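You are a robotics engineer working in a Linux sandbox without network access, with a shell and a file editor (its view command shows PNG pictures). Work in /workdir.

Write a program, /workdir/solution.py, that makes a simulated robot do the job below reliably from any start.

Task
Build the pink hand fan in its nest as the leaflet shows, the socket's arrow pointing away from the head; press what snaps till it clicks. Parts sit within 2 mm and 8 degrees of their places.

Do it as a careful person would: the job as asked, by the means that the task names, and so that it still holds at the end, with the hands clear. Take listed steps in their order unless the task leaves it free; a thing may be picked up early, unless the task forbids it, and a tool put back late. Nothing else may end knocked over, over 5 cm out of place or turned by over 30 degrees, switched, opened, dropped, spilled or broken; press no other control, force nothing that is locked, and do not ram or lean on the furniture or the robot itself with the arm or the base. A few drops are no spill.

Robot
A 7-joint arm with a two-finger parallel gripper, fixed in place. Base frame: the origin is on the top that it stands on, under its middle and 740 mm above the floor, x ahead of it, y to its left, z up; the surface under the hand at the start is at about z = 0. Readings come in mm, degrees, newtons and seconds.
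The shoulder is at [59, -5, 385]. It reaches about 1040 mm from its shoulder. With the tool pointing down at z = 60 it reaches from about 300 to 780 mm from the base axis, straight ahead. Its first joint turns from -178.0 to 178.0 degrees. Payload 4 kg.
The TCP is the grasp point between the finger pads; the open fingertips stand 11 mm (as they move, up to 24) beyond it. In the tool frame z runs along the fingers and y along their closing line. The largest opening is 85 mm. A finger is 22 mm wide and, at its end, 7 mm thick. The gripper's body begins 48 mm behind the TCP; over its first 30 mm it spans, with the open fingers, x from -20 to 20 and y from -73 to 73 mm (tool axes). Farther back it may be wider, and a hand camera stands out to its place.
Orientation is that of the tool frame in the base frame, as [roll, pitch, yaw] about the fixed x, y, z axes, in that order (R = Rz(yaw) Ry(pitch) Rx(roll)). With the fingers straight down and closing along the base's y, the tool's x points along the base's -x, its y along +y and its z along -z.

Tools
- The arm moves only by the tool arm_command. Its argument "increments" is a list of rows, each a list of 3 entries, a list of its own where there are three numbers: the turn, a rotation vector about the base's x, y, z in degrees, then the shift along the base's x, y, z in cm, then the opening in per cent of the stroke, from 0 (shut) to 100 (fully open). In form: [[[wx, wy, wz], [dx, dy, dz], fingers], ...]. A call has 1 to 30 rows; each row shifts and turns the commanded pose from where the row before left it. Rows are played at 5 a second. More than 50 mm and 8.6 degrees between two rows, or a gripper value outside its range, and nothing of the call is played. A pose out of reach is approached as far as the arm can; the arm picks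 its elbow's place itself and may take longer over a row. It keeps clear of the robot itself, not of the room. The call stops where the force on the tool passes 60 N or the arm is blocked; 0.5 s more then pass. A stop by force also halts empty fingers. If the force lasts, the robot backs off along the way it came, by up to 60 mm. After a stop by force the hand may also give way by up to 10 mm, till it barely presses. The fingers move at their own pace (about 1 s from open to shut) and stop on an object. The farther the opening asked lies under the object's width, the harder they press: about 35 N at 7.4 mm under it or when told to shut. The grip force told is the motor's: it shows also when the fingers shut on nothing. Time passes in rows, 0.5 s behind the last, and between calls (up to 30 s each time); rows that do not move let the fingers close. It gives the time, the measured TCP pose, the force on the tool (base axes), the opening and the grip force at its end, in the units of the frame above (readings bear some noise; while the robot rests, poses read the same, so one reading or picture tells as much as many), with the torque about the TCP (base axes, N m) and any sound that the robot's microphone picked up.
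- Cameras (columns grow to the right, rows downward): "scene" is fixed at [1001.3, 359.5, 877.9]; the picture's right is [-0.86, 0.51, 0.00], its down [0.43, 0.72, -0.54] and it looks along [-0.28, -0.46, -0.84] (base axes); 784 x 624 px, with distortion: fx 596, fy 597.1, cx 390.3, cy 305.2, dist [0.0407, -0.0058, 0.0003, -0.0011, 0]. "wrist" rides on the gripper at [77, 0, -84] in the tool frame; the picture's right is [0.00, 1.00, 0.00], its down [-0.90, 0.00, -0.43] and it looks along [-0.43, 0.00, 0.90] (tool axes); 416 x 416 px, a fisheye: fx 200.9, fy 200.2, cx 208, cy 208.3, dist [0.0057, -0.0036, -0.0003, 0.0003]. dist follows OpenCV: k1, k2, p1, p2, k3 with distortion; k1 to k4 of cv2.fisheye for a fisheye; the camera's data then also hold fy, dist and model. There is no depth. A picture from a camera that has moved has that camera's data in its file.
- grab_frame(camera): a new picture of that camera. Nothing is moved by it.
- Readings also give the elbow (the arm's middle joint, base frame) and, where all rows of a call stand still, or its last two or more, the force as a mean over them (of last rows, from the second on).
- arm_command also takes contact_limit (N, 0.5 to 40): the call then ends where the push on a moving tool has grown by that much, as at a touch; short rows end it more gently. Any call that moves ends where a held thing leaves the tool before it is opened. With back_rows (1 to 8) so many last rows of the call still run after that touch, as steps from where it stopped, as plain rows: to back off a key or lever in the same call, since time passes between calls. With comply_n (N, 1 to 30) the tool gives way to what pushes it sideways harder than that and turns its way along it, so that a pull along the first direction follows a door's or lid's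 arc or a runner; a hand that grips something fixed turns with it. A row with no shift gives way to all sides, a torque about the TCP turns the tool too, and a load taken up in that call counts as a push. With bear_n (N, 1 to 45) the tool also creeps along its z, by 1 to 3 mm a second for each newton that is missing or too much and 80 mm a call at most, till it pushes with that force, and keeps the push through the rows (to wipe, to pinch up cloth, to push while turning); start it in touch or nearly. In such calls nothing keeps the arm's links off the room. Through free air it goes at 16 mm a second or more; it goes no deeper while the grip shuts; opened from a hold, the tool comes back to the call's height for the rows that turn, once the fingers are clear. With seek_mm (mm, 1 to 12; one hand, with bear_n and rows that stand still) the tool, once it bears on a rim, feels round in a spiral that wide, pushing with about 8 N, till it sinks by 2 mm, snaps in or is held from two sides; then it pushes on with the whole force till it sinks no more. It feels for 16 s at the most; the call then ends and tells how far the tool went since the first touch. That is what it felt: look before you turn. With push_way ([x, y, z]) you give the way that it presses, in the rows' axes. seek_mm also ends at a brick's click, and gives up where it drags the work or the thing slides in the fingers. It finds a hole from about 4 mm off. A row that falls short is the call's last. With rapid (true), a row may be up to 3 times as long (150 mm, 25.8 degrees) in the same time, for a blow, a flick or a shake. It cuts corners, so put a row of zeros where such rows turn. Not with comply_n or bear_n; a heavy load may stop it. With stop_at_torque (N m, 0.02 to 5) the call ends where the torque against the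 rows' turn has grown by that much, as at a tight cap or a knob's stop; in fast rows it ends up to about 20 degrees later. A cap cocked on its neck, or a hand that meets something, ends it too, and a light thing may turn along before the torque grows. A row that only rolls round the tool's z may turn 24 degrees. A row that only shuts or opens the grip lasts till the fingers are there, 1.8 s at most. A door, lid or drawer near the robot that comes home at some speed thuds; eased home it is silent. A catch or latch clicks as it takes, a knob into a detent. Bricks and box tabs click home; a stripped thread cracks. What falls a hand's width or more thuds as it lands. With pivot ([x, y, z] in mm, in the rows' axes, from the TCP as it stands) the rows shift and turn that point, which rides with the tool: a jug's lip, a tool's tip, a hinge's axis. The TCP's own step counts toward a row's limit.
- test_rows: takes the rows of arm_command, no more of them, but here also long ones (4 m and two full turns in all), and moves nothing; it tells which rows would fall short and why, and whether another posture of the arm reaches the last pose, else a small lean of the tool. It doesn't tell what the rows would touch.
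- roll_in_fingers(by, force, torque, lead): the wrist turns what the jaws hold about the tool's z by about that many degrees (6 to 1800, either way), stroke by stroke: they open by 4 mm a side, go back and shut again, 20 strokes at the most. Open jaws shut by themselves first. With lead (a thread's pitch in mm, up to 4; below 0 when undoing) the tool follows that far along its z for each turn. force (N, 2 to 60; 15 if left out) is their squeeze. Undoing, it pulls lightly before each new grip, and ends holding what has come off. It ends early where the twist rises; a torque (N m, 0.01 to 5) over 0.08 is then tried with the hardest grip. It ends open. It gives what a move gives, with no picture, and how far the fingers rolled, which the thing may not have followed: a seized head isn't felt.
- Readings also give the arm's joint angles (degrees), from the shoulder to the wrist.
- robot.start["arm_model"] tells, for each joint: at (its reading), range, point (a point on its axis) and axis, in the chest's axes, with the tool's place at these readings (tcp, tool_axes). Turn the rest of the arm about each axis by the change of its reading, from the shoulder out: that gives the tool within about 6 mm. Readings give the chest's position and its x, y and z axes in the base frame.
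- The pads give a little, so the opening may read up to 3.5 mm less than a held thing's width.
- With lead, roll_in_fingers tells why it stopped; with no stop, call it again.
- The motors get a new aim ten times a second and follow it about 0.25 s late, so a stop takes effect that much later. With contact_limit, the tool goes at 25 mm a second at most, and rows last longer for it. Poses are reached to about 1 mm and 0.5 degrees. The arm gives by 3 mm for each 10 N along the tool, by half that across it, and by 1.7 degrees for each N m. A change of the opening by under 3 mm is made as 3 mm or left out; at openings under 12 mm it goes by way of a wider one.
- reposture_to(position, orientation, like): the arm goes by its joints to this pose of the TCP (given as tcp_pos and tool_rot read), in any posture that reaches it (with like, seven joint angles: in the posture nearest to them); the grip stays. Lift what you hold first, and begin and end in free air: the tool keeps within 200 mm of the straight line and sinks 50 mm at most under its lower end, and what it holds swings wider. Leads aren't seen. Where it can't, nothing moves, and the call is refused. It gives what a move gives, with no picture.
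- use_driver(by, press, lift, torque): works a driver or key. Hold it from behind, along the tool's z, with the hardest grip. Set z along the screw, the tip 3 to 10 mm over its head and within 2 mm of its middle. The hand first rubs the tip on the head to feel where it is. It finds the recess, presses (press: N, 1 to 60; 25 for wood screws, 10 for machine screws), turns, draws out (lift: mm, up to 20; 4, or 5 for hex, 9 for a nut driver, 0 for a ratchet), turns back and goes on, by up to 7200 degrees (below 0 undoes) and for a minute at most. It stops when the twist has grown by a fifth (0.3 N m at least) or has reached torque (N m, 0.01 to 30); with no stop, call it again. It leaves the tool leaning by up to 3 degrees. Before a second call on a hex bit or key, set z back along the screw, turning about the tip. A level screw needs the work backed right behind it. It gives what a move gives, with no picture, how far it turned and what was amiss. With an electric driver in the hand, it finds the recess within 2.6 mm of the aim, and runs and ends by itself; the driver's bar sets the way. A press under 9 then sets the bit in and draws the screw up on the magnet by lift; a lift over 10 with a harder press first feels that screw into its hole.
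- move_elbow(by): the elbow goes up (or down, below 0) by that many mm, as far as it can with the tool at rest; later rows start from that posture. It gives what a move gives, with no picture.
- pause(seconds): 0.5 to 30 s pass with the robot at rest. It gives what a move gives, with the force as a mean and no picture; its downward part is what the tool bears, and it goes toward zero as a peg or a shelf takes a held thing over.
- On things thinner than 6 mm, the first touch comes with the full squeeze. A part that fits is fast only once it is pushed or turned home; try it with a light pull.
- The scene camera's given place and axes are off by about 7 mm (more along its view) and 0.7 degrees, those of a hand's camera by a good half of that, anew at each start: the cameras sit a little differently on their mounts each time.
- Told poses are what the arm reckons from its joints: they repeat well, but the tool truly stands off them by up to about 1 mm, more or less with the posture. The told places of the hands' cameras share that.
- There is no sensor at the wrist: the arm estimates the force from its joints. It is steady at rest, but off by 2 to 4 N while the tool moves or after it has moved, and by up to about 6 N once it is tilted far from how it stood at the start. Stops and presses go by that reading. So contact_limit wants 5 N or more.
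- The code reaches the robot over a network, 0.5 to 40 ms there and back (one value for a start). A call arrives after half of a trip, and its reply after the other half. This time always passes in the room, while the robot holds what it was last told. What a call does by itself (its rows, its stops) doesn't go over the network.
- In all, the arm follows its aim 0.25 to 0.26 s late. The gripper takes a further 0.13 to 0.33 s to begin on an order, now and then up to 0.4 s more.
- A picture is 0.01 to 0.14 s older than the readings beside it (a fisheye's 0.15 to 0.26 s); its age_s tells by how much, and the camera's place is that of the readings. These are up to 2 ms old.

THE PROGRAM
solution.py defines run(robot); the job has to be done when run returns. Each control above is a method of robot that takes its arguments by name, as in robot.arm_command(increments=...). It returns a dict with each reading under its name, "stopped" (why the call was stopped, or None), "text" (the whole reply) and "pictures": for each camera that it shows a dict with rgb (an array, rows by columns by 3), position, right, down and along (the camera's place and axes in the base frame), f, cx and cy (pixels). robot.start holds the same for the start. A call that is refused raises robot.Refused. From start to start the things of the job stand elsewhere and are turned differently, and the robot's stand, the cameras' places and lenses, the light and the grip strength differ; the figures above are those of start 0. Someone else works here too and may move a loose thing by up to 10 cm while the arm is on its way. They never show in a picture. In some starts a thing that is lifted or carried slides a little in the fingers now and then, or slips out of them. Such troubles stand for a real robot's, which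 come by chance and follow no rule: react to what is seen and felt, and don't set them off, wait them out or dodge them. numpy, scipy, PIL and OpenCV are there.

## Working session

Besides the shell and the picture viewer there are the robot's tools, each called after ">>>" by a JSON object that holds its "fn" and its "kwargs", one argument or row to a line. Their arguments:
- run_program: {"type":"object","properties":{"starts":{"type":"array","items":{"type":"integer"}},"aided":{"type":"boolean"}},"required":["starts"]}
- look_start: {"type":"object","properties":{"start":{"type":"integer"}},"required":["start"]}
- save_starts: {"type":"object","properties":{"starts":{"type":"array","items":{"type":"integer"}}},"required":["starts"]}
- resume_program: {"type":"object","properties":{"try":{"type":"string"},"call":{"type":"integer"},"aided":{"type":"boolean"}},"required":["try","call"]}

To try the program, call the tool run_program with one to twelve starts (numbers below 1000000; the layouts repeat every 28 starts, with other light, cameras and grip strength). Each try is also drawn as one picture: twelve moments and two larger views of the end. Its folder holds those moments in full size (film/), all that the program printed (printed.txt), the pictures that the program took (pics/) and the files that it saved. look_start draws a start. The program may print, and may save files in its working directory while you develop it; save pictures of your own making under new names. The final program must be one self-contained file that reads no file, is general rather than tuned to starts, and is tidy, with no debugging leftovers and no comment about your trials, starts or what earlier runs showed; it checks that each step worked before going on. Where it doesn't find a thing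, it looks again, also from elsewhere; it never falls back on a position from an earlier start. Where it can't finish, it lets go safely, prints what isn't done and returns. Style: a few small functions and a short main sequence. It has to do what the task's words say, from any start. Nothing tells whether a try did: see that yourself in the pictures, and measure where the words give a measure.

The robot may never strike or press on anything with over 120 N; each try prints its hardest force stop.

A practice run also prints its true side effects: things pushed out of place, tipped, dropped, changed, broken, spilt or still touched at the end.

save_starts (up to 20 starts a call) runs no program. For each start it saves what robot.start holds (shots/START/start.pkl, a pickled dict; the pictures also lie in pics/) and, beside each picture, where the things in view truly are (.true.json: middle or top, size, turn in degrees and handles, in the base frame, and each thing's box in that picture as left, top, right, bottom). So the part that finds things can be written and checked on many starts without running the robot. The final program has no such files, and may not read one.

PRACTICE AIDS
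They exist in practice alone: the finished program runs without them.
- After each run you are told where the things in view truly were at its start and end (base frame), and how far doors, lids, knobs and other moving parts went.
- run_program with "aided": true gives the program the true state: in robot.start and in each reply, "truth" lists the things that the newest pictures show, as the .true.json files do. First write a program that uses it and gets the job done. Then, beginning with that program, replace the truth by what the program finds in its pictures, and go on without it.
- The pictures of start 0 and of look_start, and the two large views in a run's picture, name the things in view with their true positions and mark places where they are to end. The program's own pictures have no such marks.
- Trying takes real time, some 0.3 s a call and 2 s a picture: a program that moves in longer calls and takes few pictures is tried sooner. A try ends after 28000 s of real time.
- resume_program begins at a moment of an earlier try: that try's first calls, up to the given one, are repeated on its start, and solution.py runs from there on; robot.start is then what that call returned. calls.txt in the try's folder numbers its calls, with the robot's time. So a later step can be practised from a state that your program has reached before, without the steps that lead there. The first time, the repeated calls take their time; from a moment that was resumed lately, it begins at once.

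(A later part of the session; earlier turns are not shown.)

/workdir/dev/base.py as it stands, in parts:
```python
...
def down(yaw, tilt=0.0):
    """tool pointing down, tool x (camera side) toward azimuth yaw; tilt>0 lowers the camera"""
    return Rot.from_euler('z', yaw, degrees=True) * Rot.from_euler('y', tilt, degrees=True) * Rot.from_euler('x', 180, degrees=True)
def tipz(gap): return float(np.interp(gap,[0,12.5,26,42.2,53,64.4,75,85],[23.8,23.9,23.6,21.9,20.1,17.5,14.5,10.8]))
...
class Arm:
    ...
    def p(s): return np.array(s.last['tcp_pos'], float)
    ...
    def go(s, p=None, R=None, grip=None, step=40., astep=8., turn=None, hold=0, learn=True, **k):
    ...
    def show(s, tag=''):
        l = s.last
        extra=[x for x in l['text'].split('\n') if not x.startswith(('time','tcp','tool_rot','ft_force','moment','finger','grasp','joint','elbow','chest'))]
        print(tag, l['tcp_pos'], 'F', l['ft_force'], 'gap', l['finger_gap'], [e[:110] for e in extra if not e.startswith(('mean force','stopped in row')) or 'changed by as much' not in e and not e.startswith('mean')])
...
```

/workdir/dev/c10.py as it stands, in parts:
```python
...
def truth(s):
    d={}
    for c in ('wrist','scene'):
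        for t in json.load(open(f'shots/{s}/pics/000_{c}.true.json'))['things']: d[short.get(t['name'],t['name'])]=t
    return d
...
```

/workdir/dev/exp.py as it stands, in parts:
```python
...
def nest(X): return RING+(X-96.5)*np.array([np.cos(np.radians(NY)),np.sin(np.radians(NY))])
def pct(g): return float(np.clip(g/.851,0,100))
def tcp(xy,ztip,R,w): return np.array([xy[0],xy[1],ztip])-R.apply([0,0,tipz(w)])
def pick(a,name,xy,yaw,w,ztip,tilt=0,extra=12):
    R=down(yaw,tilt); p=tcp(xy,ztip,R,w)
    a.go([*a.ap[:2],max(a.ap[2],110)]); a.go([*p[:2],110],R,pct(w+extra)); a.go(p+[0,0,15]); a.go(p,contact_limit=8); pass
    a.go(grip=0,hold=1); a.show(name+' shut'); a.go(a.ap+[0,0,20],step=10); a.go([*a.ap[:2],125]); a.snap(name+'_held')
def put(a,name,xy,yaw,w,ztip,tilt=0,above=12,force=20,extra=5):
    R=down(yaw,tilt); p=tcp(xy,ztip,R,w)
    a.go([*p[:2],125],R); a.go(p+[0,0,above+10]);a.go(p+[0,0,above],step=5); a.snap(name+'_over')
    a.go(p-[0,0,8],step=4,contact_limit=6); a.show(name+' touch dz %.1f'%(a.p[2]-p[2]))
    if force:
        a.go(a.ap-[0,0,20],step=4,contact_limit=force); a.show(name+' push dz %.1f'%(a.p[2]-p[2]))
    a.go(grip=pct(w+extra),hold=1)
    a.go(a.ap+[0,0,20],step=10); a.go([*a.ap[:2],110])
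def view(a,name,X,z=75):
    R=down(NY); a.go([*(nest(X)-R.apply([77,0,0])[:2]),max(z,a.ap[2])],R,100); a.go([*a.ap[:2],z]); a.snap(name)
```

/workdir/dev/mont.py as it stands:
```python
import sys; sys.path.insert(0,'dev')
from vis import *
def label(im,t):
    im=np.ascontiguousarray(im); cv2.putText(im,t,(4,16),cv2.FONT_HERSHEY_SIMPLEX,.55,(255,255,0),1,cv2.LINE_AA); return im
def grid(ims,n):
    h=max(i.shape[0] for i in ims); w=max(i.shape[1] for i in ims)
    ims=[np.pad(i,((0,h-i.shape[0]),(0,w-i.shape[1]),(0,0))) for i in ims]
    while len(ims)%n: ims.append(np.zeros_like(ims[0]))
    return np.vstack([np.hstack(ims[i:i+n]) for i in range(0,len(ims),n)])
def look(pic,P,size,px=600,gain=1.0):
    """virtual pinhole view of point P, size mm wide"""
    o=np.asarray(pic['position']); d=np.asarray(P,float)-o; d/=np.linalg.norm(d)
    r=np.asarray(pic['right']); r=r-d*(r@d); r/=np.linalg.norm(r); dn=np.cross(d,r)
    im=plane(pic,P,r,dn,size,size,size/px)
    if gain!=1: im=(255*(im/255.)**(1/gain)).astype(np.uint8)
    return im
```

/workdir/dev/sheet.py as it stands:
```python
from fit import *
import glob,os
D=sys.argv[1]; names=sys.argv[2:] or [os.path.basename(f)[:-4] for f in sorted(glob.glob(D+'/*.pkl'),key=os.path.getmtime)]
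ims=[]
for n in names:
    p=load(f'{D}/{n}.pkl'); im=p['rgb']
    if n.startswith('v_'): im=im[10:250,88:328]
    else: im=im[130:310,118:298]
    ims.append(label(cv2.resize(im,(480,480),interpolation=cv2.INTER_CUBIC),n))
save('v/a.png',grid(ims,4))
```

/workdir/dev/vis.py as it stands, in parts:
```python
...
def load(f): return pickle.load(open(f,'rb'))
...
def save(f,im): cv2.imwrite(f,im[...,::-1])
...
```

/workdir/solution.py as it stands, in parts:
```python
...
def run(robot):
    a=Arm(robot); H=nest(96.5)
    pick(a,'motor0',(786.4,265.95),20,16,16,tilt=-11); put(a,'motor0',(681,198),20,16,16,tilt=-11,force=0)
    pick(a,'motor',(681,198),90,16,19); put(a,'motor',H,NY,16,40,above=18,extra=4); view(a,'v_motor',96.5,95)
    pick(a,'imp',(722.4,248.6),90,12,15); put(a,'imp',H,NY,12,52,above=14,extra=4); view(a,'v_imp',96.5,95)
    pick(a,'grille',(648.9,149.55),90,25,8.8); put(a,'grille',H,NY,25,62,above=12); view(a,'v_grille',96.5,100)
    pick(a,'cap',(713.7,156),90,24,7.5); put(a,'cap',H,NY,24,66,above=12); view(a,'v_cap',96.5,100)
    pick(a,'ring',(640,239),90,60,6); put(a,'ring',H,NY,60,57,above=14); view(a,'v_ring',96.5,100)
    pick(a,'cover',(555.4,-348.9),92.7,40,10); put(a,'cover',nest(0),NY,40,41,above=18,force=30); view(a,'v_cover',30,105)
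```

View /workdir/v/a.png

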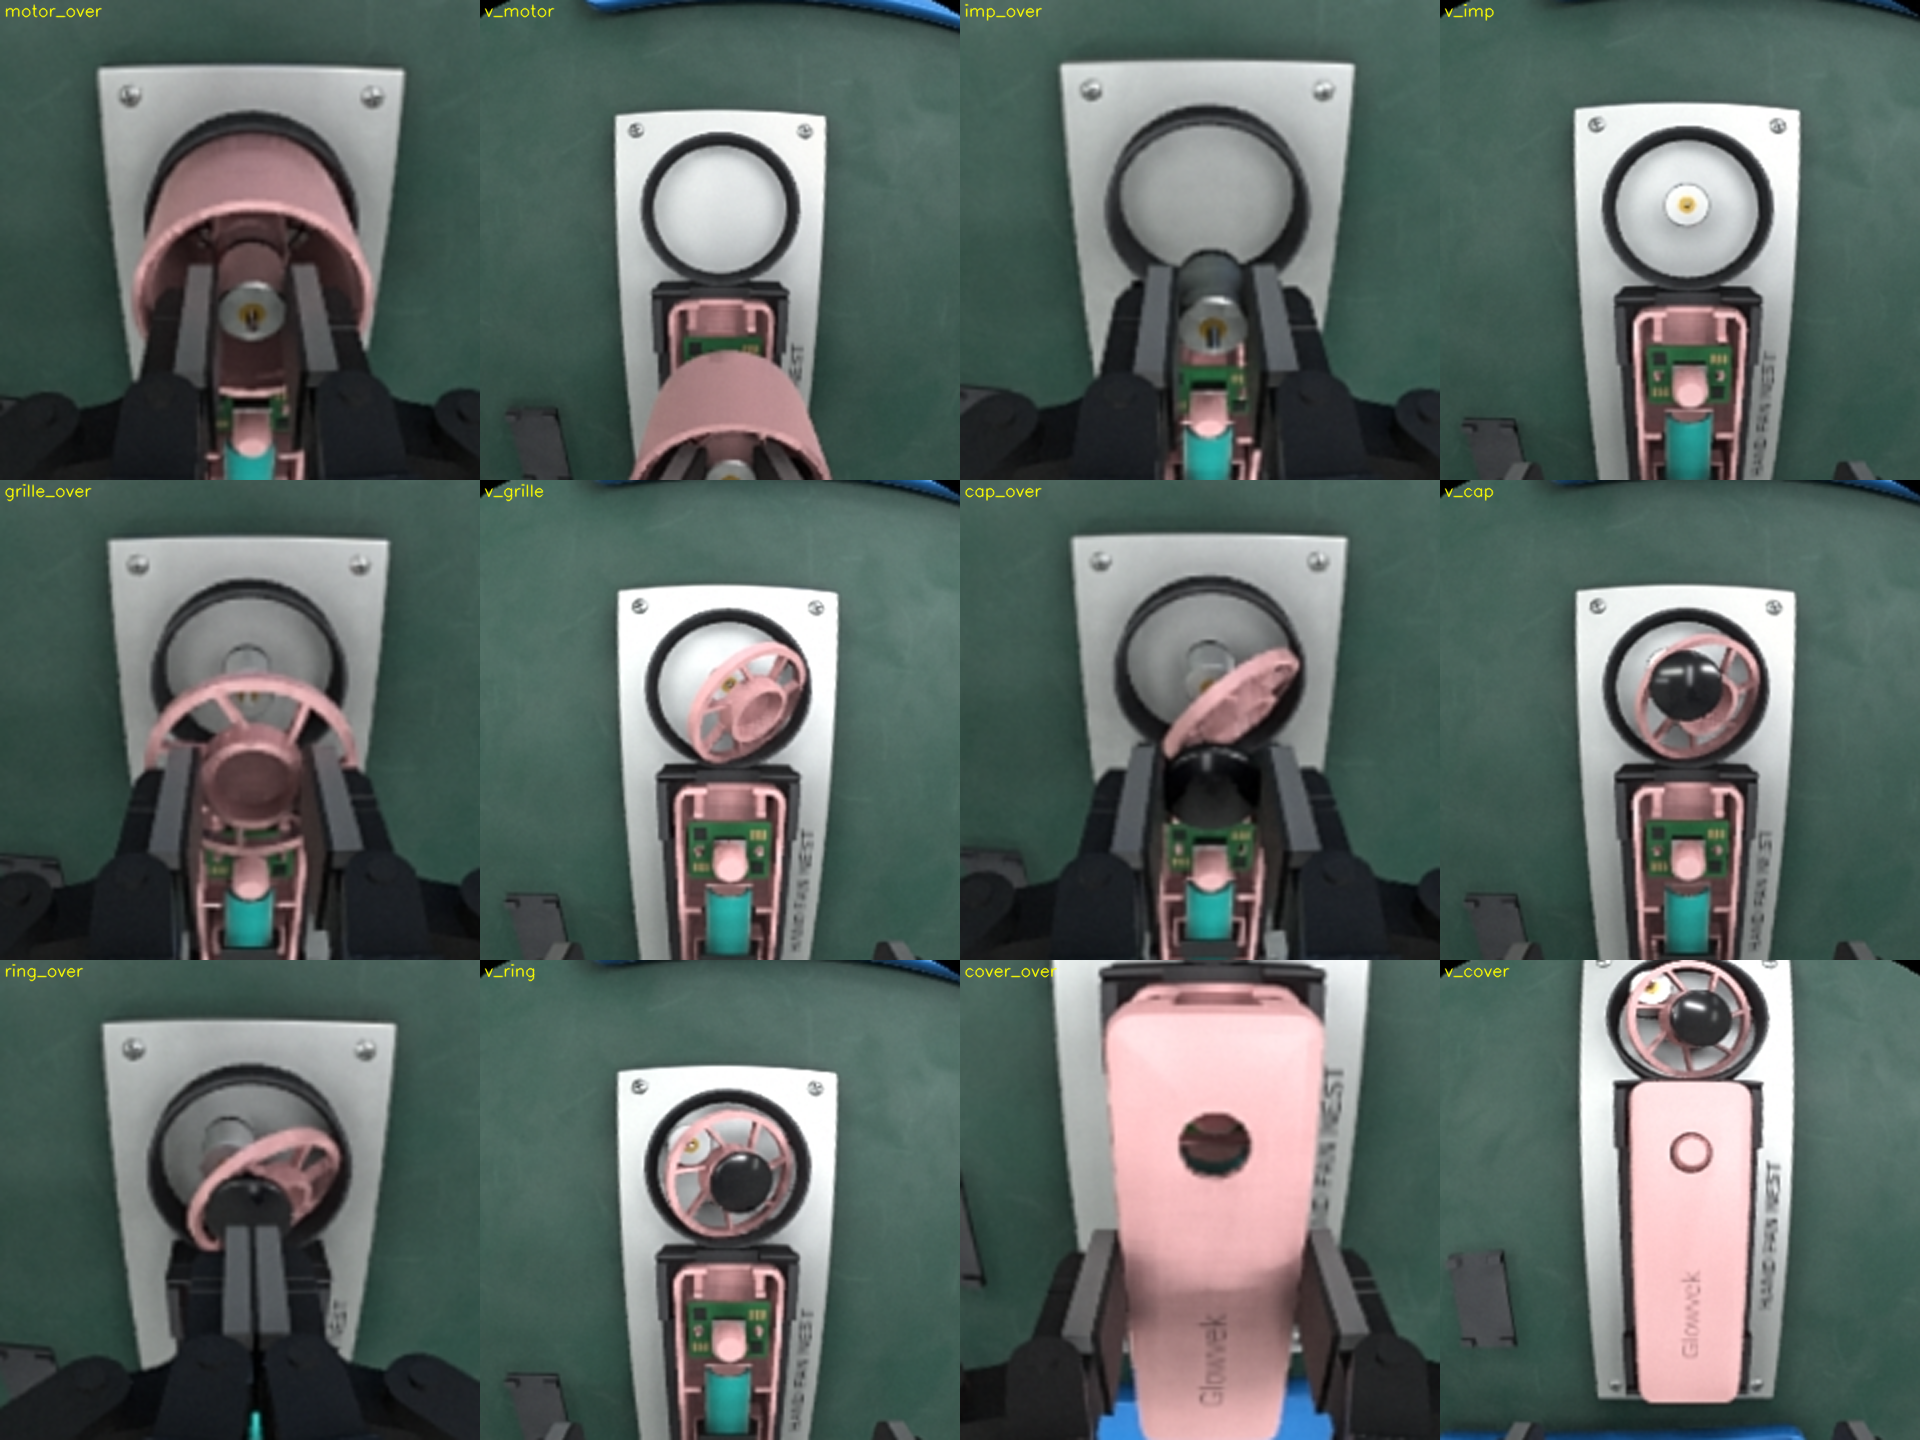

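View /workdir/v/Lrow1.png

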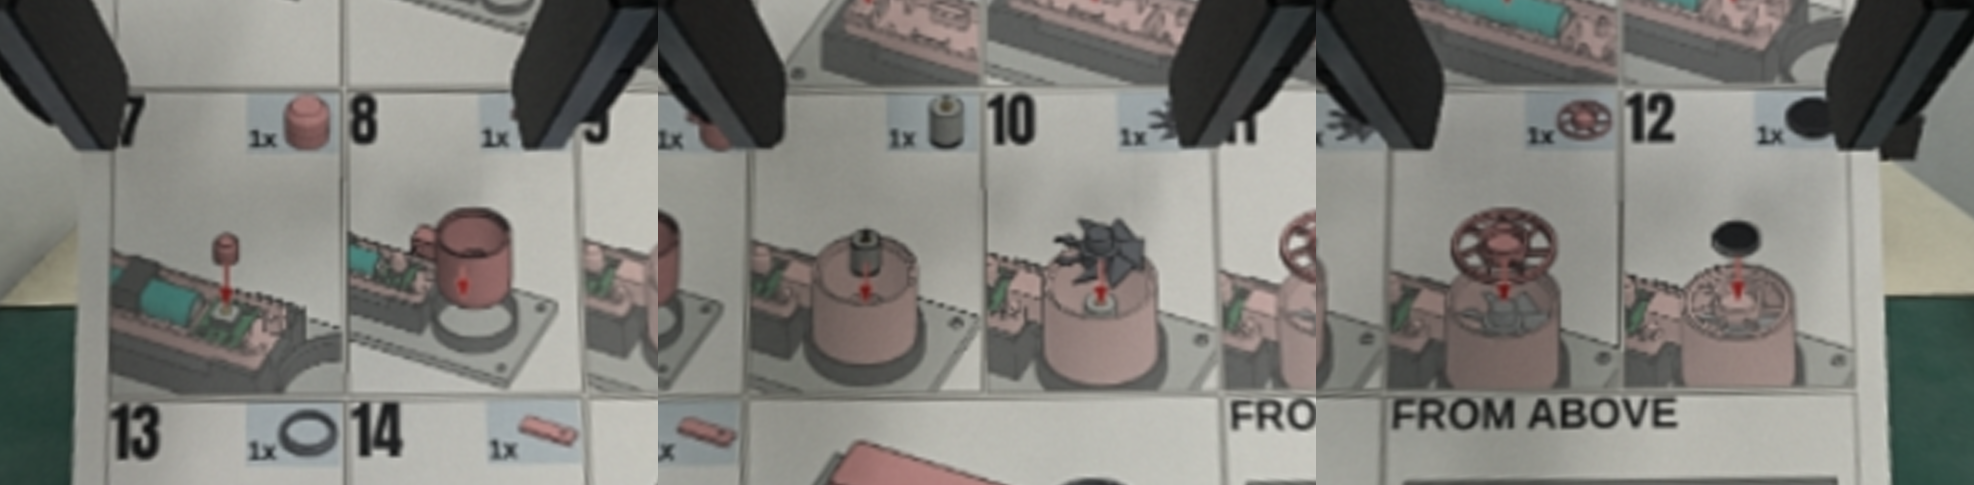

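```bash
cd /workdir; cat > dev/e8.py <<'E'
def press(a,name,xy,g,ztop,force=20,yaw=NY):
    R=down(yaw); p=tcp(xy,ztop,R,g)
    a.go([*p[:2],a.ap[2]],R,pct(g)); a.go(p+[0,0,10]); a.go(p-[0,0,10],step=4,contact_limit=6); a.show(name+' p-touch tip %.1f'%(a.p[2]-tipz(g)))
    a.go(a.ap-[0,0,20],step=4,contact_limit=force); a.show(name+' p-push tip %.1f'%(a.p[2]-tipz(g))); a.go([*a.ap[:2],110])
def run(robot):
    a=Arm(robot); H=nest(96.5)
    pick(a,'motor0',(786.4,265.95),20,16,16,tilt=-11); put(a,'motor0',(681,198),20,16,16,tilt=-11,force=0)
    pick(a,'motor',(681,198),90,16,21.5)
    a.go([*H,125],down(NY)); a.go([*H,85]); a.go([*H,45.5+23.8],step=4,contact_limit=6); a.show('motor low'); a.go(grip=pct(19.5),hold=1); a.show('open'); a.go([*H,110],step=10)
    view(a,'v_motor',96.5,95); view(a,'v_motor2',126.5,95)
    press(a,'motor',H,7,48); view(a,'v_motor3',126.5,95)
    pick(a,'imp',(722.4,248.6),90,12,16.5); put(a,'imp',H,NY,12,55,above=14,extra=4); view(a,'v_imp',96.5,95)
    pick(a,'grille',(648.9,149.55),90,25,8.8); put(a,'grille',H,NY,25,62,above=12); view(a,'v_grille',96.5,100)
    pick(a,'cap',(713.7,156),90,24,7.5); put(a,'cap',H,NY,24,66,above=12); view(a,'v_cap',96.5,100)
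    pick(a,'ring',(640,239),90,60,6.5); put(a,'ring',H,NY,60,57,above=14); view(a,'v_ring',96.5,100)
E
cat dev/base.py dev/exp.py dev/e8.py > solution.py
```

```text
(no output)
```

>>> {"fn": "resume_program", "kwargs": {
  "try": "011_start0",
  "call": 178,
  "aided": true
}}

```text
start 0: the program ran to its end; ended at 347 s after 141 calls; force stops 0; side effects: none; picture: runs/014_start0/film.png
truly, at the start (base frame, mm): ribbed handle shell middle [688.0, -318.0, 11.0], turned 93.0 degrees; charging socket block middle [693.0, -428.0, 14.0], turned 93.0 degrees; fan battery cell middle [514.0, -111.0, 9.0], turned 78.0 degrees; switch board middle [618.0, -277.0, 10.0], turned 93.0 degrees; head housing middle [778.0, 170.0, 31.0], turned 94.0 degrees; small motor middle [787.0, 266.0, 19.0], turned 94.0 degrees; front grille middle [649.0, 149.0, 8.0], turned 94.0 degrees; cell clip middle [621.0, -347.0, 11.0], turned 93.0 degrees; button cap middle [624.0, -416.0, 10.0], turned 93.0 degrees; loose impeller middle [723.0, 248.0, 12.0], turned 94.0 degrees; display cap middle [714.0, 156.0, 8.0], turned 94.0 degrees; front ring middle [640.0, 239.0, 9.0], turned 94.0 degrees; handle cover middle [556.0, -349.0, 13.0], turned 93.0 degrees; hand fan leaflet middle [341.0, -136.0, 133.0], turned 89.0 degrees; handle parts tray middle [624.0, -346.0, 7.0], turned 93.0 degrees
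truly, at the end (base frame, mm): ribbed handle shell middle [665.0, -113.0, 32.0], turned 90.0 degrees; charging socket block middle [665.0, -167.0, 37.0], turned 90.0 degrees; fan battery cell middle [665.0, -127.0, 36.0], turned 90.0 degrees; switch board middle [665.0, -79.0, 40.0], turned 90.0 degrees; head housing middle [665.0, -26.0, 35.0], turned 89.0 degrees; front grille middle [665.0, -17.0, 62.0], turned 90.0 degrees; cell clip middle [665.0, -127.0, 40.0], turned 91.0 degrees; button cap middle [665.0, -79.0, 47.0], turned 91.0 degrees; loose impeller middle [665.0, -17.0, 49.0], turned 92.0 degrees; display cap middle [665.0, -17.0, 66.0], turned 93.0 degrees; front ring middle [665.0, -17.0, 63.0], turned 94.0 degrees; handle cover middle [556.0, -349.0, 13.0], turned 93.0 degrees; handle parts tray middle [624.0, -346.0, 7.0], turned 93.0 degrees; head parts tray middle [711.0, 198.0, 7.0], turned 94.0 degrees; hand fan leaflet middle [341.0, -136.0, 133.0], turned 89.0 degrees
motor0 shut [782.5, 263.8, 39.5] F [-0.1, -0.9, -0.4] gap 15.8 []
motor0 touch dz 0.3 [677.6, 196.2, 39.7] F [-0.8, -1.2, 1.0] gap 15.8 []
motor shut [681.8, 198.0, 45.3] F [-0.6, 0.2, 1.8] gap 15.8 []
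motor low [664.7, -16.5, 69.1] F [-0.9, 0.8, -0.4] gap 15.8 []
open [664.7, -16.5, 69.3] F [-0.8, 0.8, -0.2] gap 19.1 []
motor p-touch tip 47.7 [664.4, -16.4, 71.6] F [0.1, -0.4, 1.0] gap 7.3 []
motor p-push tip 47.9 [665.4, -16.2, 71.8] F [-0.4, -0.1, 1.1] gap 7.3 []
imp shut [722.1, 248.4, 40.8] F [0.6, 0.7, 0.6] gap 13.5 []
imp touch dz -0.4 [665.5, -16.3, 78.5] F [0.0, 0.0, 0.8] gap 13.5 []
imp push dz -1.9 [664.8, -16.8, 77.0] F [0.3, 0.2, 0.1] gap 13.5 ['heard: snap']
grille shut [648.2, 149.3, 32.3] F [-1.0, 0.1, 0.1] gap 24.1 []
grille touch dz 0.5 [664.9, -15.9, 86.1] F [-0.6, -0.6, -0.2] gap 24.1 []
grille push dz 0.5 [665.5, -16.5, 86.1] F [-0.2, -0.4, 0.6] gap 24.1 []
cap shut [713.5, 156.0, 31.0] F [0.6, 0.0, 0.0] gap 23.8 []
cap touch dz -0.6 [665.4, -16.3, 89.0] F [0.1, 0.5, 0.0] gap 23.8 []
cap push dz -0.6 [665.9, -16.8, 89.0] F [0.0, 1.1, 1.0] gap 23.8 []
ring shut [640.4, 239.3, 26.6] F [-0.1, 0.3, 3.8] gap 59.1 []
ring touch dz 6.5 [665.8, -16.8, 82.0] F [0.0, -0.7, 1.9] gap 59.1 []
ring push dz 5.2 [665.3, -16.8, 80.7] F [-0.2, -0.7, 1.4] gap 59.1 ['heard: snap']
```

```bash
cd /workdir; tail -1 runs/014_start0/calls.txt; python dev/sheet.py runs/014_start0 v_motor v_motor2 v_motor3 imp_held imp_over v_imp grille_over v_grille cap_over v_cap ring_over v_ring
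```

```text
319 346.5 s grab_frame
```

View /workdir/v/a.png

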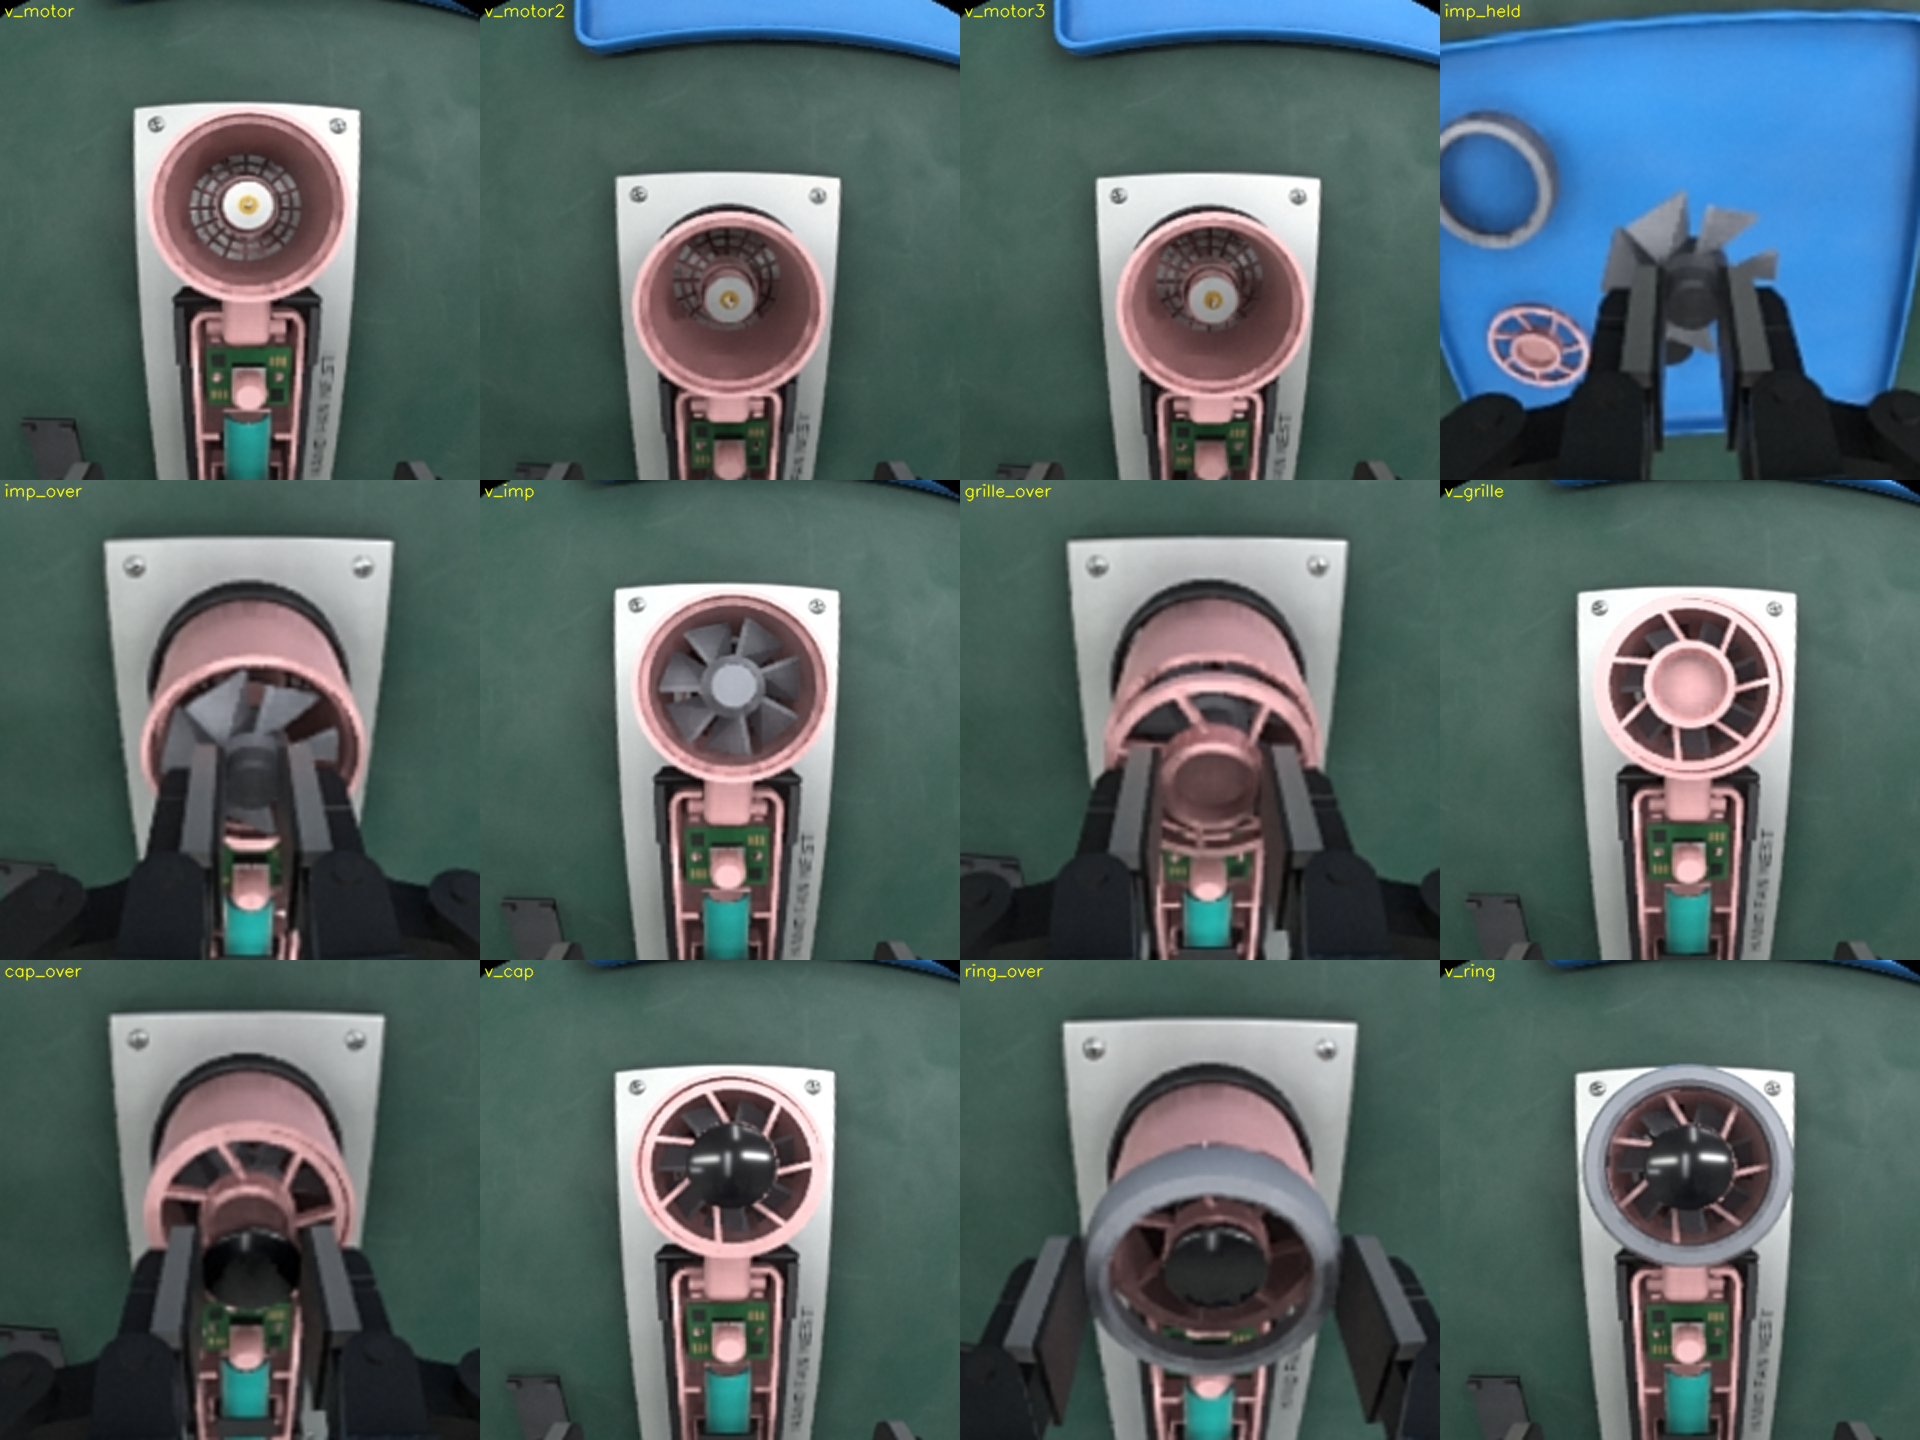

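```bash
cd /workdir; grep -n "" runs/014_start0/calls.txt | sed -n '178,320p' | grep grab | tr '\n' ' '; cat > dev/e9.py <<'E'
def press(a,name,xy,g,ztop,force=38,yaw=NY):
    R=down(yaw); p=tcp(xy,ztop,R,g)
    a.go([*p[:2],max(a.ap[2],110)],R,pct(g)); a.go(p+[0,0,10]); a.go(p-[0,0,10],step=4,contact_limit=6); a.show(name+' p-touch tip %.1f'%(a.p[2]-tipz(g)))
    a.go(a.ap-[0,0,25],step=4,contact_limit=force); a.show(name+' p-push tip %.1f'%(a.p[2]-tipz(g))); a.go([*a.ap[:2],110])
def run(robot):
    a=Arm(robot); H=nest(96.5)
    press(a,'block',nest(-53.3),0,46)
    press(a,'cell',nest(7),0,45)
    press(a,'clip',nest(-13.6),0,47)
    press(a,'button',nest(34.2),0,52)
    press(a,'lug',nest(54.5),0,44)
    press(a,'rim',H,48,62)
    pick(a,'motor0',(786.4,265.95),20,16,16,tilt=-11); put(a,'motor0',(681,198),20,16,16,tilt=-11,force=0)
    pick(a,'motor',(681,198),90,16,21.5)
    a.go([*H,125],down(NY)); a.go([*H,85]); a.go([*H,45.5+23.8],step=4,contact_limit=6); a.show('motor low'); a.go(grip=pct(19.5),hold=1); a.go([*H,110],step=10)
    press(a,'motor',H,7,48); press(a,'shaft',H,0,55,10);  view(a,'v_motor3',126.5,95)
    pick(a,'imp',(722.4,248.6),90,12,16.5); put(a,'imp',H,NY,12,55,above=14,extra=4); press(a,'imp',H,0,57)
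    pick(a,'grille',(648.9,149.55),90,25,8.8); put(a,'grille',H,NY,25,62,above=12); press(a,'grille',H,16,66)
    pick(a,'cap',(713.7,156),90,24,7.5); put(a,'cap',H,NY,24,66,above=12); press(a,'cap',H,0,70)
    pick(a,'ring',(640,239),90,60,6.5); put(a,'ring',H,NY,60,62,above=12);press(a,'ring',H,46,68)
    pick(a,'cover',(555.4,-348.9),92.7,40,10); put(a,'cover',nest(0),NY,40,41,above=18,force=30); press(a,'cover',nest(-10),10,51); view(a,'v_cover',30,105)
E
sed -i "s/; a.snap(name+'_held')//; s/ a.snap(name+'_over')//" dev/exp.py; cat dev/base.py dev/exp.py dev/e9.py > solution.py
```

```text
178:178 201.5 s grab_frame 187:187 211.8 s grab_frame 192:192 216.3 s grab_frame 205:205 230.8 s grab_frame 214:214 240.6 s grab_frame 218:218 243.3 s grab_frame 227:227 252.2 s grab_frame 236:236 261.4 s grab_frame 241:241 266.3 s grab_frame 250:250 276.2 s grab_frame 259:259 285.4 s grab_frame 264:264 289.9 s grab_frame 273:273 299.5 s grab_frame 282:282 309.2 s grab_frame 287:287 313.6 s grab_frame 296:296 323.0 s grab_frame 305:305 333.1 s grab_frame 310:310 337.9 s grab_frame 319:319 346.5 s grab_frame 
```

>>> {"fn": "resume_program", "kwargs": {
  "try": "011_start0",
  "call": 178,
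  "aided": true
}}

```text
start 0: the program ran to its end; ended at 415 s after 174 calls; force stops 0; side effects: none; picture: runs/015_start0/film.png
truly, at the start (base frame, mm): ribbed handle shell middle [688.0, -318.0, 11.0], turned 93.0 degrees; charging socket block middle [693.0, -428.0, 14.0], turned 93.0 degrees; fan battery cell middle [514.0, -111.0, 9.0], turned 78.0 degrees; switch board middle [618.0, -277.0, 10.0], turned 93.0 degrees; head housing middle [778.0, 170.0, 31.0], turned 94.0 degrees; small motor middle [787.0, 266.0, 19.0], turned 94.0 degrees; front grille middle [649.0, 149.0, 8.0], turned 94.0 degrees; cell clip middle [621.0, -347.0, 11.0], turned 93.0 degrees; button cap middle [624.0, -416.0, 10.0], turned 93.0 degrees; loose impeller middle [723.0, 248.0, 12.0], turned 94.0 degrees; display cap middle [714.0, 156.0, 8.0], turned 94.0 degrees; front ring middle [640.0, 239.0, 9.0], turned 94.0 degrees; handle cover middle [556.0, -349.0, 13.0], turned 93.0 degrees; hand fan leaflet middle [341.0, -136.0, 133.0], turned 89.0 degrees; handle parts tray middle [624.0, -346.0, 7.0], turned 93.0 degrees
truly, at the end (base frame, mm): ribbed handle shell middle [665.0, -113.0, 32.0], turned 90.0 degrees; switch board middle [666.0, -79.0, 40.0], turned 90.0 degrees; head housing middle [665.0, -27.0, 35.0], turned 90.0 degrees; front grille middle [666.0, -17.0, 62.0], turned 90.0 degrees; button cap middle [666.0, -79.0, 47.0], turned 90.0 degrees; loose impeller middle [665.0, -17.0, 49.0], turned 90.0 degrees; display cap middle [666.0, -17.0, 65.0], turned 94.0 degrees; front ring middle [665.0, -17.0, 63.0], turned 93.0 degrees; handle cover middle [665.0, -113.0, 42.0], turned 90.0 degrees; handle parts tray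 middle [624.0, -346.0, 7.0], turned 93.0 degrees; hand fan leaflet middle [341.0, -136.0, 133.0], turned 89.0 degrees; head parts tray middle [711.0, 198.0, 7.0], turned 94.0 degrees
2.2 [665.7, -16.9, 83.1] F [0.4, 0.6, 0.8] gap 47.5 []
rim p-push tip 62.1 [666.3, -16.6, 83.0] F [-0.9, 1.1, 4.1] gap 47.2 []
motor0 shut [781.9, 264.3, 38.6] F [-0.1, -1.3, -0.2] gap 15.8 []
motor0 touch dz -0.7 [677.0, 196.7, 38.7] F [-0.2, 0.8, 0.1] gap 15.8 []
motor shut [681.1, 198.2, 45.5] F [-0.2, 0.0, 1.1] gap 15.8 []
motor low [664.6, -16.9, 68.7] F [0.9, 1.3, -1.3] gap 15.8 []
motor p-touch tip 47.7 [664.9, -16.6, 71.6] F [-0.1, -0.7, 1.1] gap 7.3 []
motor p-push tip 47.9 [665.4, -16.7, 71.8] F [-0.5, 0.4, 4.2] gap 7.3 []
shaft p-touch tip 54.7 [664.8, -16.0, 78.5] F [-0.5, -0.2, 1.6] gap 0.0 []
shaft p-push tip 54.6 [665.3, -16.0, 78.4] F [-1.2, -0.1, 0.8] gap 0.0 []
imp shut [722.6, 249.1, 40.5] F [-0.8, -0.8, 1.0] gap 13.5 []
imp touch dz -1.0 [665.5, -16.6, 77.9] F [0.1, 0.4, 1.1] gap 13.5 []
imp push dz -2.9 [666.5, -16.3, 76.0] F [2.8, 0.1, -0.4] gap 13.5 ['heard: snap']
imp p-touch tip 57.0 [664.5, -17.1, 80.8] F [-0.4, -1.0, 1.6] gap 0.0 []
imp p-push tip 57.1 [668.3, -16.7, 80.9] F [-2.8, -0.2, 5.0] gap 0.0 []
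grille shut [648.8, 149.6, 32.3] F [-1.5, -0.2, -0.5] gap 24.1 []
grille touch dz 0.5 [665.9, -16.4, 86.1] F [0.8, -0.5, 1.4] gap 24.1 []
grille push dz 0.5 [665.9, -17.0, 86.1] F [0.2, 1.0, 1.4] gap 24.1 []
grille p-touch tip 66.0 [664.7, -16.3, 89.8] F [-0.5, 0.6, 0.7] gap 15.8 []
grille p-push tip 65.8 [667.7, -16.2, 89.6] F [-2.7, -0.5, 4.5] gap 15.8 []
cap shut [713.5, 156.1, 31.7] F [0.1, 0.0, 1.0] gap 23.8 []
cap touch dz 0.2 [666.4, -16.5, 89.8] F [-1.1, -0.4, 0.3] gap 23.8 []
cap push dz -0.9 [665.7, -17.0, 88.7] F [-1.1, -1.4, 0.2] gap 23.8 ['heard: snap']
cap p-touch tip 69.1 [665.4, -16.4, 92.9] F [-0.6, 1.1, 1.9] gap 0.0 []
cap p-push tip 68.8 [667.2, -16.2, 92.6] F [-2.2, 0.6, 4.5] gap 0.0 []
ring shut [640.5, 239.6, 26.6] F [-1.4, 0.6, 4.3] gap 59.1 []
ring touch dz 1.3 [664.5, -16.2, 81.8] F [0.2, -0.9, 0.9] gap 59.1 []
ring push dz -0.0 [665.1, -16.4, 80.5] F [0.5, -0.9, 1.3] gap 59.1 ['heard: snap']
ring p-touch tip 68.6 [664.2, -16.6, 89.9] F [-1.2, -2.4, 1.2] gap 46.5 []
ring p-push tip 68.4 [666.0, -16.5, 89.7] F [-3.0, -1.5, 5.6] gap 45.9 []
cover shut [555.1, -348.4, 32.1] F [0.5, 0.4, -1.4] gap 39.9 []
cover touch dz 5.8 [665.1, -112.2, 68.9] F [-0.4, 0.3, 0.4] gap 39.9 []
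cover push dz -2.9 [665.5, -112.4, 60.2] F [-6.3, 1.7, 19.3] gap 39.9 ['heard: snap']
cover p-touch tip 50.8 [664.5, -123.4, 74.7] F [-1.0, -1.3, -0.3] gap 9.6 []
cover p-push tip 50.9 [665.3, -123.3, 74.8] F [-1.3, -1.5, 2.8] gap 9.6 []
```

```bash
cd /workdir; head -12 runs/015_start0/printed.txt; ls -la runs/015_start0 runs/015_start0/film | head -40
```

```text
block p-touch tip 45.5 [665.1, -166.1, 69.3] F [0.3, 0.9, -1.1] gap 0.0 []
block p-push tip 45.4 [665.6, -166.3, 69.2] F [-1.5, 0.7, 1.3] gap 0.0 []
cell p-touch tip 44.3 [665.1, -106.2, 68.1] F [-0.2, 0.0, -0.1] gap 0.0 []
cell p-push tip 44.3 [665.9, -106.1, 68.1] F [-1.4, 0.8, 2.9] gap 0.0 []
clip p-touch tip 47.6 [663.8, -126.3, 71.4] F [-1.5, -1.2, 0.6] gap 0.0 []
clip p-push tip 47.5 [664.3, -126.2, 71.3] F [-1.5, 0.0, 2.3] gap 0.0 []
button p-touch tip 52.6 [665.0, -79.0, 76.4] F [0.6, 0.4, 0.5] gap 0.0 []
button p-push tip 52.4 [665.6, -78.9, 76.2] F [-2.2, 0.2, 4.4] gap 0.0 []
lug p-touch tip 45.6 [664.5, -58.5, 69.4] F [-0.4, -0.8, 0.9] gap 0.0 []
lug p-push tip 45.4 [664.6, -58.7, 69.2] F [-0.4, -0.6, 1.0] gap 0.0 []
rim p-touch tip 62.2 [665.7, -16.9, 83.1] F [0.4, 0.6, 0.8] gap 47.5 []
rim p-push tip 62.1 [666.3, -16.6, 83.0] F [-0.9, 1.1, 4.1] gap 47.2 []
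runs/015_start0:
total 2168
drwxr-xr-x  4 agent agent    4096 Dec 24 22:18 .
drwxr-xr-x 15 agent agent    4096 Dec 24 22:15 ..
-rw-r--r--  1 agent agent    8083 Jan  1  1970 calls.txt
drwxr-xr-x  2 agent agent    4096 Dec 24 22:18 film
-rw-r--r--  1 agent agent 1130768 Jan  1  1970 film.png
drwxr-xr-x  2 agent agent    4096 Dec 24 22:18 pics
-rw-r--r--  1 agent agent    3255 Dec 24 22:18 printed.txt
-rw-r--r--  1 agent agent    5868 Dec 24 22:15 solution.py
-rw-r--r--  1 agent agent  521856 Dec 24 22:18 v_cover.pkl
-rw-r--r--  1 agent agent  521991 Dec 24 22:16 v_motor3.pkl

runs/015_start0/film:
total 2484
drwxr-xr-x 2 agent agent   4096 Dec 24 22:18 .
drwxr-xr-x 4 agent agent   4096 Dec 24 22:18 ..
-rw-r--r-- 1 agent agent 220143 Jan  1  1970 00_202s.png
-rw-r--r-- 1 agent agent 211343 Jan  1  1970 01_214s.png
-rw-r--r-- 1 agent agent 208788 Jan  1  1970 02_239s.png
-rw-r--r-- 1 agent agent 208274 Jan  1  1970 03_252s.png
-rw-r--r-- 1 agent agent 208588 Jan  1  1970 04_267s.png
-rw-r--r-- 1 agent agent 208721 Jan  1  1970 05_282s.png
-rw-r--r-- 1 agent agent 207391 Jan  1  1970 06_313s.png
-rw-r--r-- 1 agent agent 206397 Jan  1  1970 07_330s.png
-rw-r--r-- 1 agent agent 206128 Jan  1  1970 08_348s.png
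-rw-r--r-- 1 agent agent 209688 Jan  1  1970 09_366s.png
-rw-r--r-- 1 agent agent 208338 Jan  1  1970 10_407s.png
-rw-r--r-- 1 agent agent 217077 Jan  1  1970 11_415s.png
```

View /workdir/runs/015_start0/film.png

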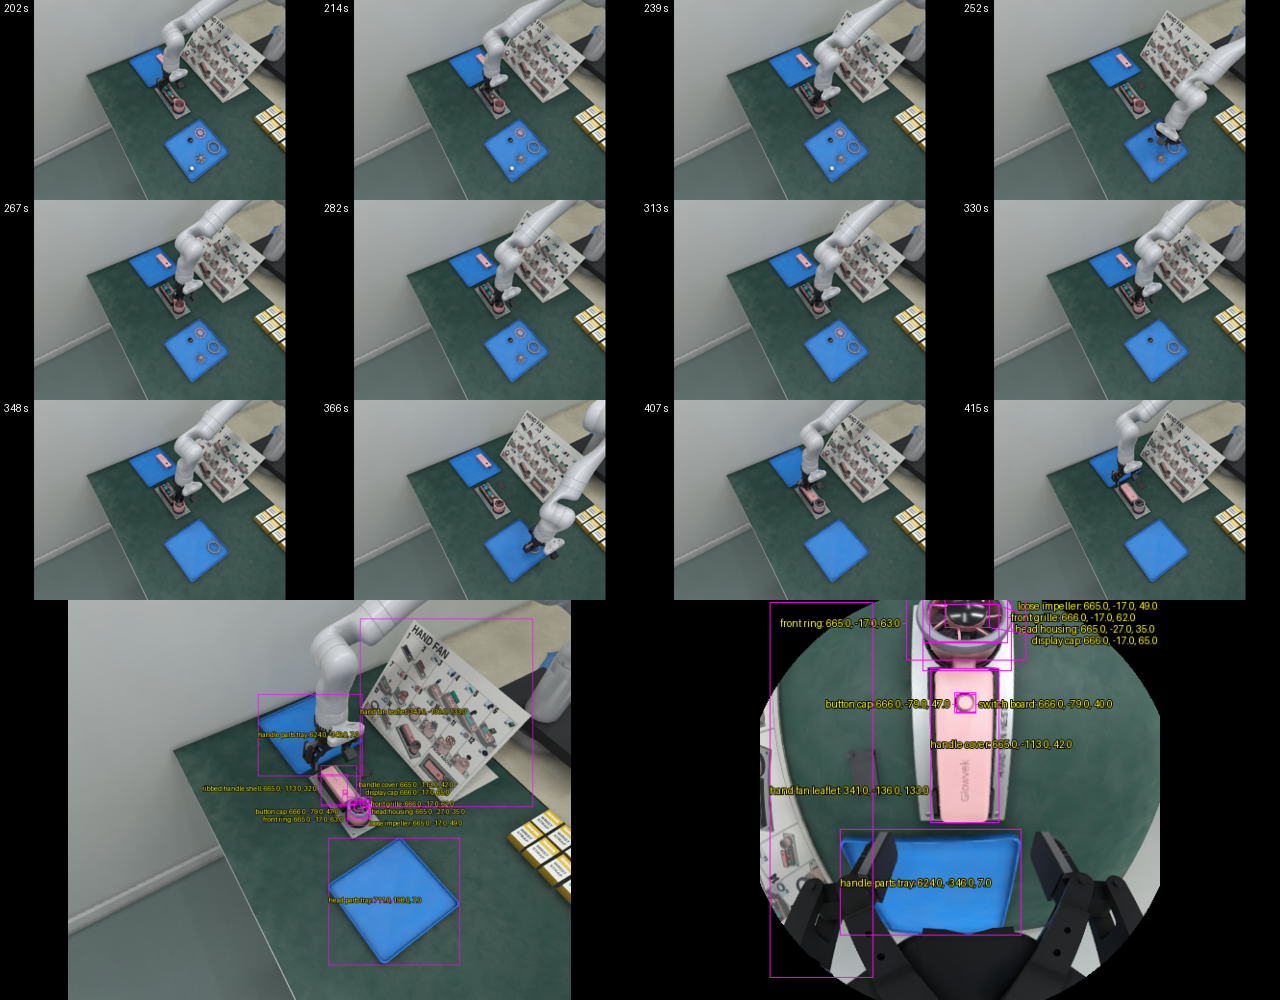

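```bash
cd /workdir; cat > dev/c11.py <<'E'
from fit import *
from c10 import truth
import glob
np.set_printoptions(suppress=True,linewidth=220)
ims=[]
for s in list(range(28)):
    st=load(f'shots/{s}/start.pkl'); T=truth(s)
    for cam in ('wrist','scene'):
        p=st['pictures'][cam]
        if cam=='wrist': ims.append(label(cv2.resize(p['rgb'],(290,290),interpolation=cv2.INTER_AREA),str(s)))
    if s<28: print(s,st['tcp_pos'],st['tool_rot'],st['joint angles'],np.round(st['pictures']['scene']['position']))
save('v/a.png',grid(ims,7))
E
python dev/c11.py
```

```text
0 [493.3, -228.7, 343.7] [-180.0, 0.0, 179.9] [-10.3, 28.6, 28.2, 83.0, -13.8, 71.8, -140.2] [1001.  360.  878.]
1 [494.5, -227.2, 346.2] [-180.0, 0.1, -179.9] [-11.7, 28.2, 25.6, 82.6, -12.4, 71.9, -141.5] [1090.  579.  654.]
2 [537.0, -31.9, 354.9] [179.9, 0.0, 179.9] [-40.9, 43.4, -71.6, 81.8, 40.9, 83.7, 149.8] [1065.  405.  820.]
3 [476.9, 218.8, 338.8] [179.9, 0.0, 180.0] [5.7, 29.3, -34.3, 85.9, 17.0, 70.0, 137.6] [973. 520. 756.]
4 [538.3, -77.5, 276.3] [-180.0, 0.1, 180.0] [18.5, 35.6, 45.1, 91.5, -27.2, 64.3, -146.8] [ 580.   10. 1017.]
5 [534.8, 278.0, 258.9] [180.0, -0.1, 180.0] [20.0, 41.4, -18.5, 76.2, 13.4, 64.6, 140.0] [979. 595. 665.]
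6 [329.7, -320.7, 254.6] [-180.0, 0.0, 180.0] [-46.3, 24.9, 5.4, 105.1, -2.9, 50.1, -127.0] [946. 519. 870.]
7 [469.3, -274.3, 345.6] [179.9, 0.0, -180.0] [-20.1, 28.3, 22.3, 81.9, -11.0, 71.9, -136.6] [936. 680. 709.]
8 [522.8, -147.6, 307.4] [180.0, 0.0, 180.0] [9.2, 33.2, 43.8, 88.1, -24.0, 68.4, -141.1] [1122.  399.  740.]
9 [132.3, 405.8, 338.9] [-180.0, 0.0, 180.0] [77.2, 18.0, -3.4, 97.8, 1.2, 64.2, 99.1] [275. 882. 885.]
10 [541.8, 43.6, 326.9] [180.0, 0.0, -180.0] [-29.9, 43.0, -65.5, 83.9, 39.4, 78.3, 142.4] [1105.  486.  722.]
11 [368.1, -366.4, 254.6] [180.0, 0.0, -179.9] [-46.9, 31.5, 4.9, 93.3, -3.1, 55.3, -127.1] [1086.  634.  607.]
12 [537.6, 71.1, 339.4] [180.0, 0.0, -180.0] [-25.3, 40.0, -61.4, 82.8, 35.3, 77.9, 142.3] [1102.  447.  818.]
13 [346.3, -316.2, 297.2] [-180.0, 0.0, -179.9] [-45.0, 22.3, 4.2, 99.8, -1.9, 57.9, -130.1] [1278.  641. 1106.]
14 [425.7, 88.3, 289.0] [-180.0, 0.0, -179.9] [-24.0, 25.7, -51.4, 108.3, 23.7, 57.3, 142.4] [1182.  466.  658.]
15 [489.5, 275.8, 310.9] [-180.0, 0.0, -180.0] [18.5, 33.9, -23.8, 80.7, 14.0, 68.3, 136.2] [1173.  450.  716.]
16 [458.9, 109.5, 282.5] [180.0, 0.0, 180.0] [-17.3, 30.0, -47.4, 102.3, 25.5, 59.0, 140.2] [1030.  521.  800.]
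17 [524.5, 133.0, 340.7] [180.0, 0.0, -179.9] [-14.4, 36.4, -52.9, 82.6, 29.3, 75.5, 139.7] [1268.  415. 1090.]
18 [543.4, -182.4, 250.6] [-180.0, 0.0, 180.0] [-0.1, 39.2, 35.2, 86.2, -24.3, 62.3, -139.4] [1133.  473.  672.]
19 [466.5, 278.1, 284.3] [-180.0, 0.0, -179.8] [22.6, 32.6, -18.4, 87.2, 11.1, 62.0, 136.6] [938. 509. 820.]
20 [337.5, 312.3, 270.7] [-179.9, 0.0, -180.0] [41.9, 23.9, -8.7, 103.5, 4.4, 52.9, 127.5] [1198.  941.  856.]
21 [485.6, -214.2, 349.5] [-180.0, 0.0, -180.0] [-6.1, 27.1, 32.2, 85.2, -14.8, 72.0, -139.9] [1050.  326.  876.]
22 [542.6, 38.1, 286.6] [179.9, 0.2, 180.0] [-29.1, 43.6, -60.0, 88.1, 39.1, 71.1, 143.0] [1041.  520.  708.]
23 [418.0, 347.4, 292.2] [180.0, 0.1, -179.9] [37.2, 32.0, -10.9, 85.4, 6.5, 63.2, 130.7] [1125.  437.  834.]
24 [543.1, -12.2, 344.5] [180.0, 0.0, -180.0] [39.8, 45.5, 80.8, 85.1, -44.8, 87.0, -139.7] [746. 764. 606.]
25 [519.0, -161.2, 279.5] [-180.0, 0.0, 180.0] [6.1, 34.7, 41.3, 90.6, -24.7, 64.2, -138.9] [1032.  221.  904.]
26 [515.4, -172.4, 280.4] [-180.0, 0.0, -179.9] [3.5, 34.2, 39.1, 90.4, -23.2, 63.8, -138.8] [1077.  427.  709.]
27 [475.2, -264.3, 333.2] [-179.9, 0.0, 180.0] [-17.2, 29.0, 24.5, 83.6, -12.3, 70.0, -136.9] [1092.  441.  708.]
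```

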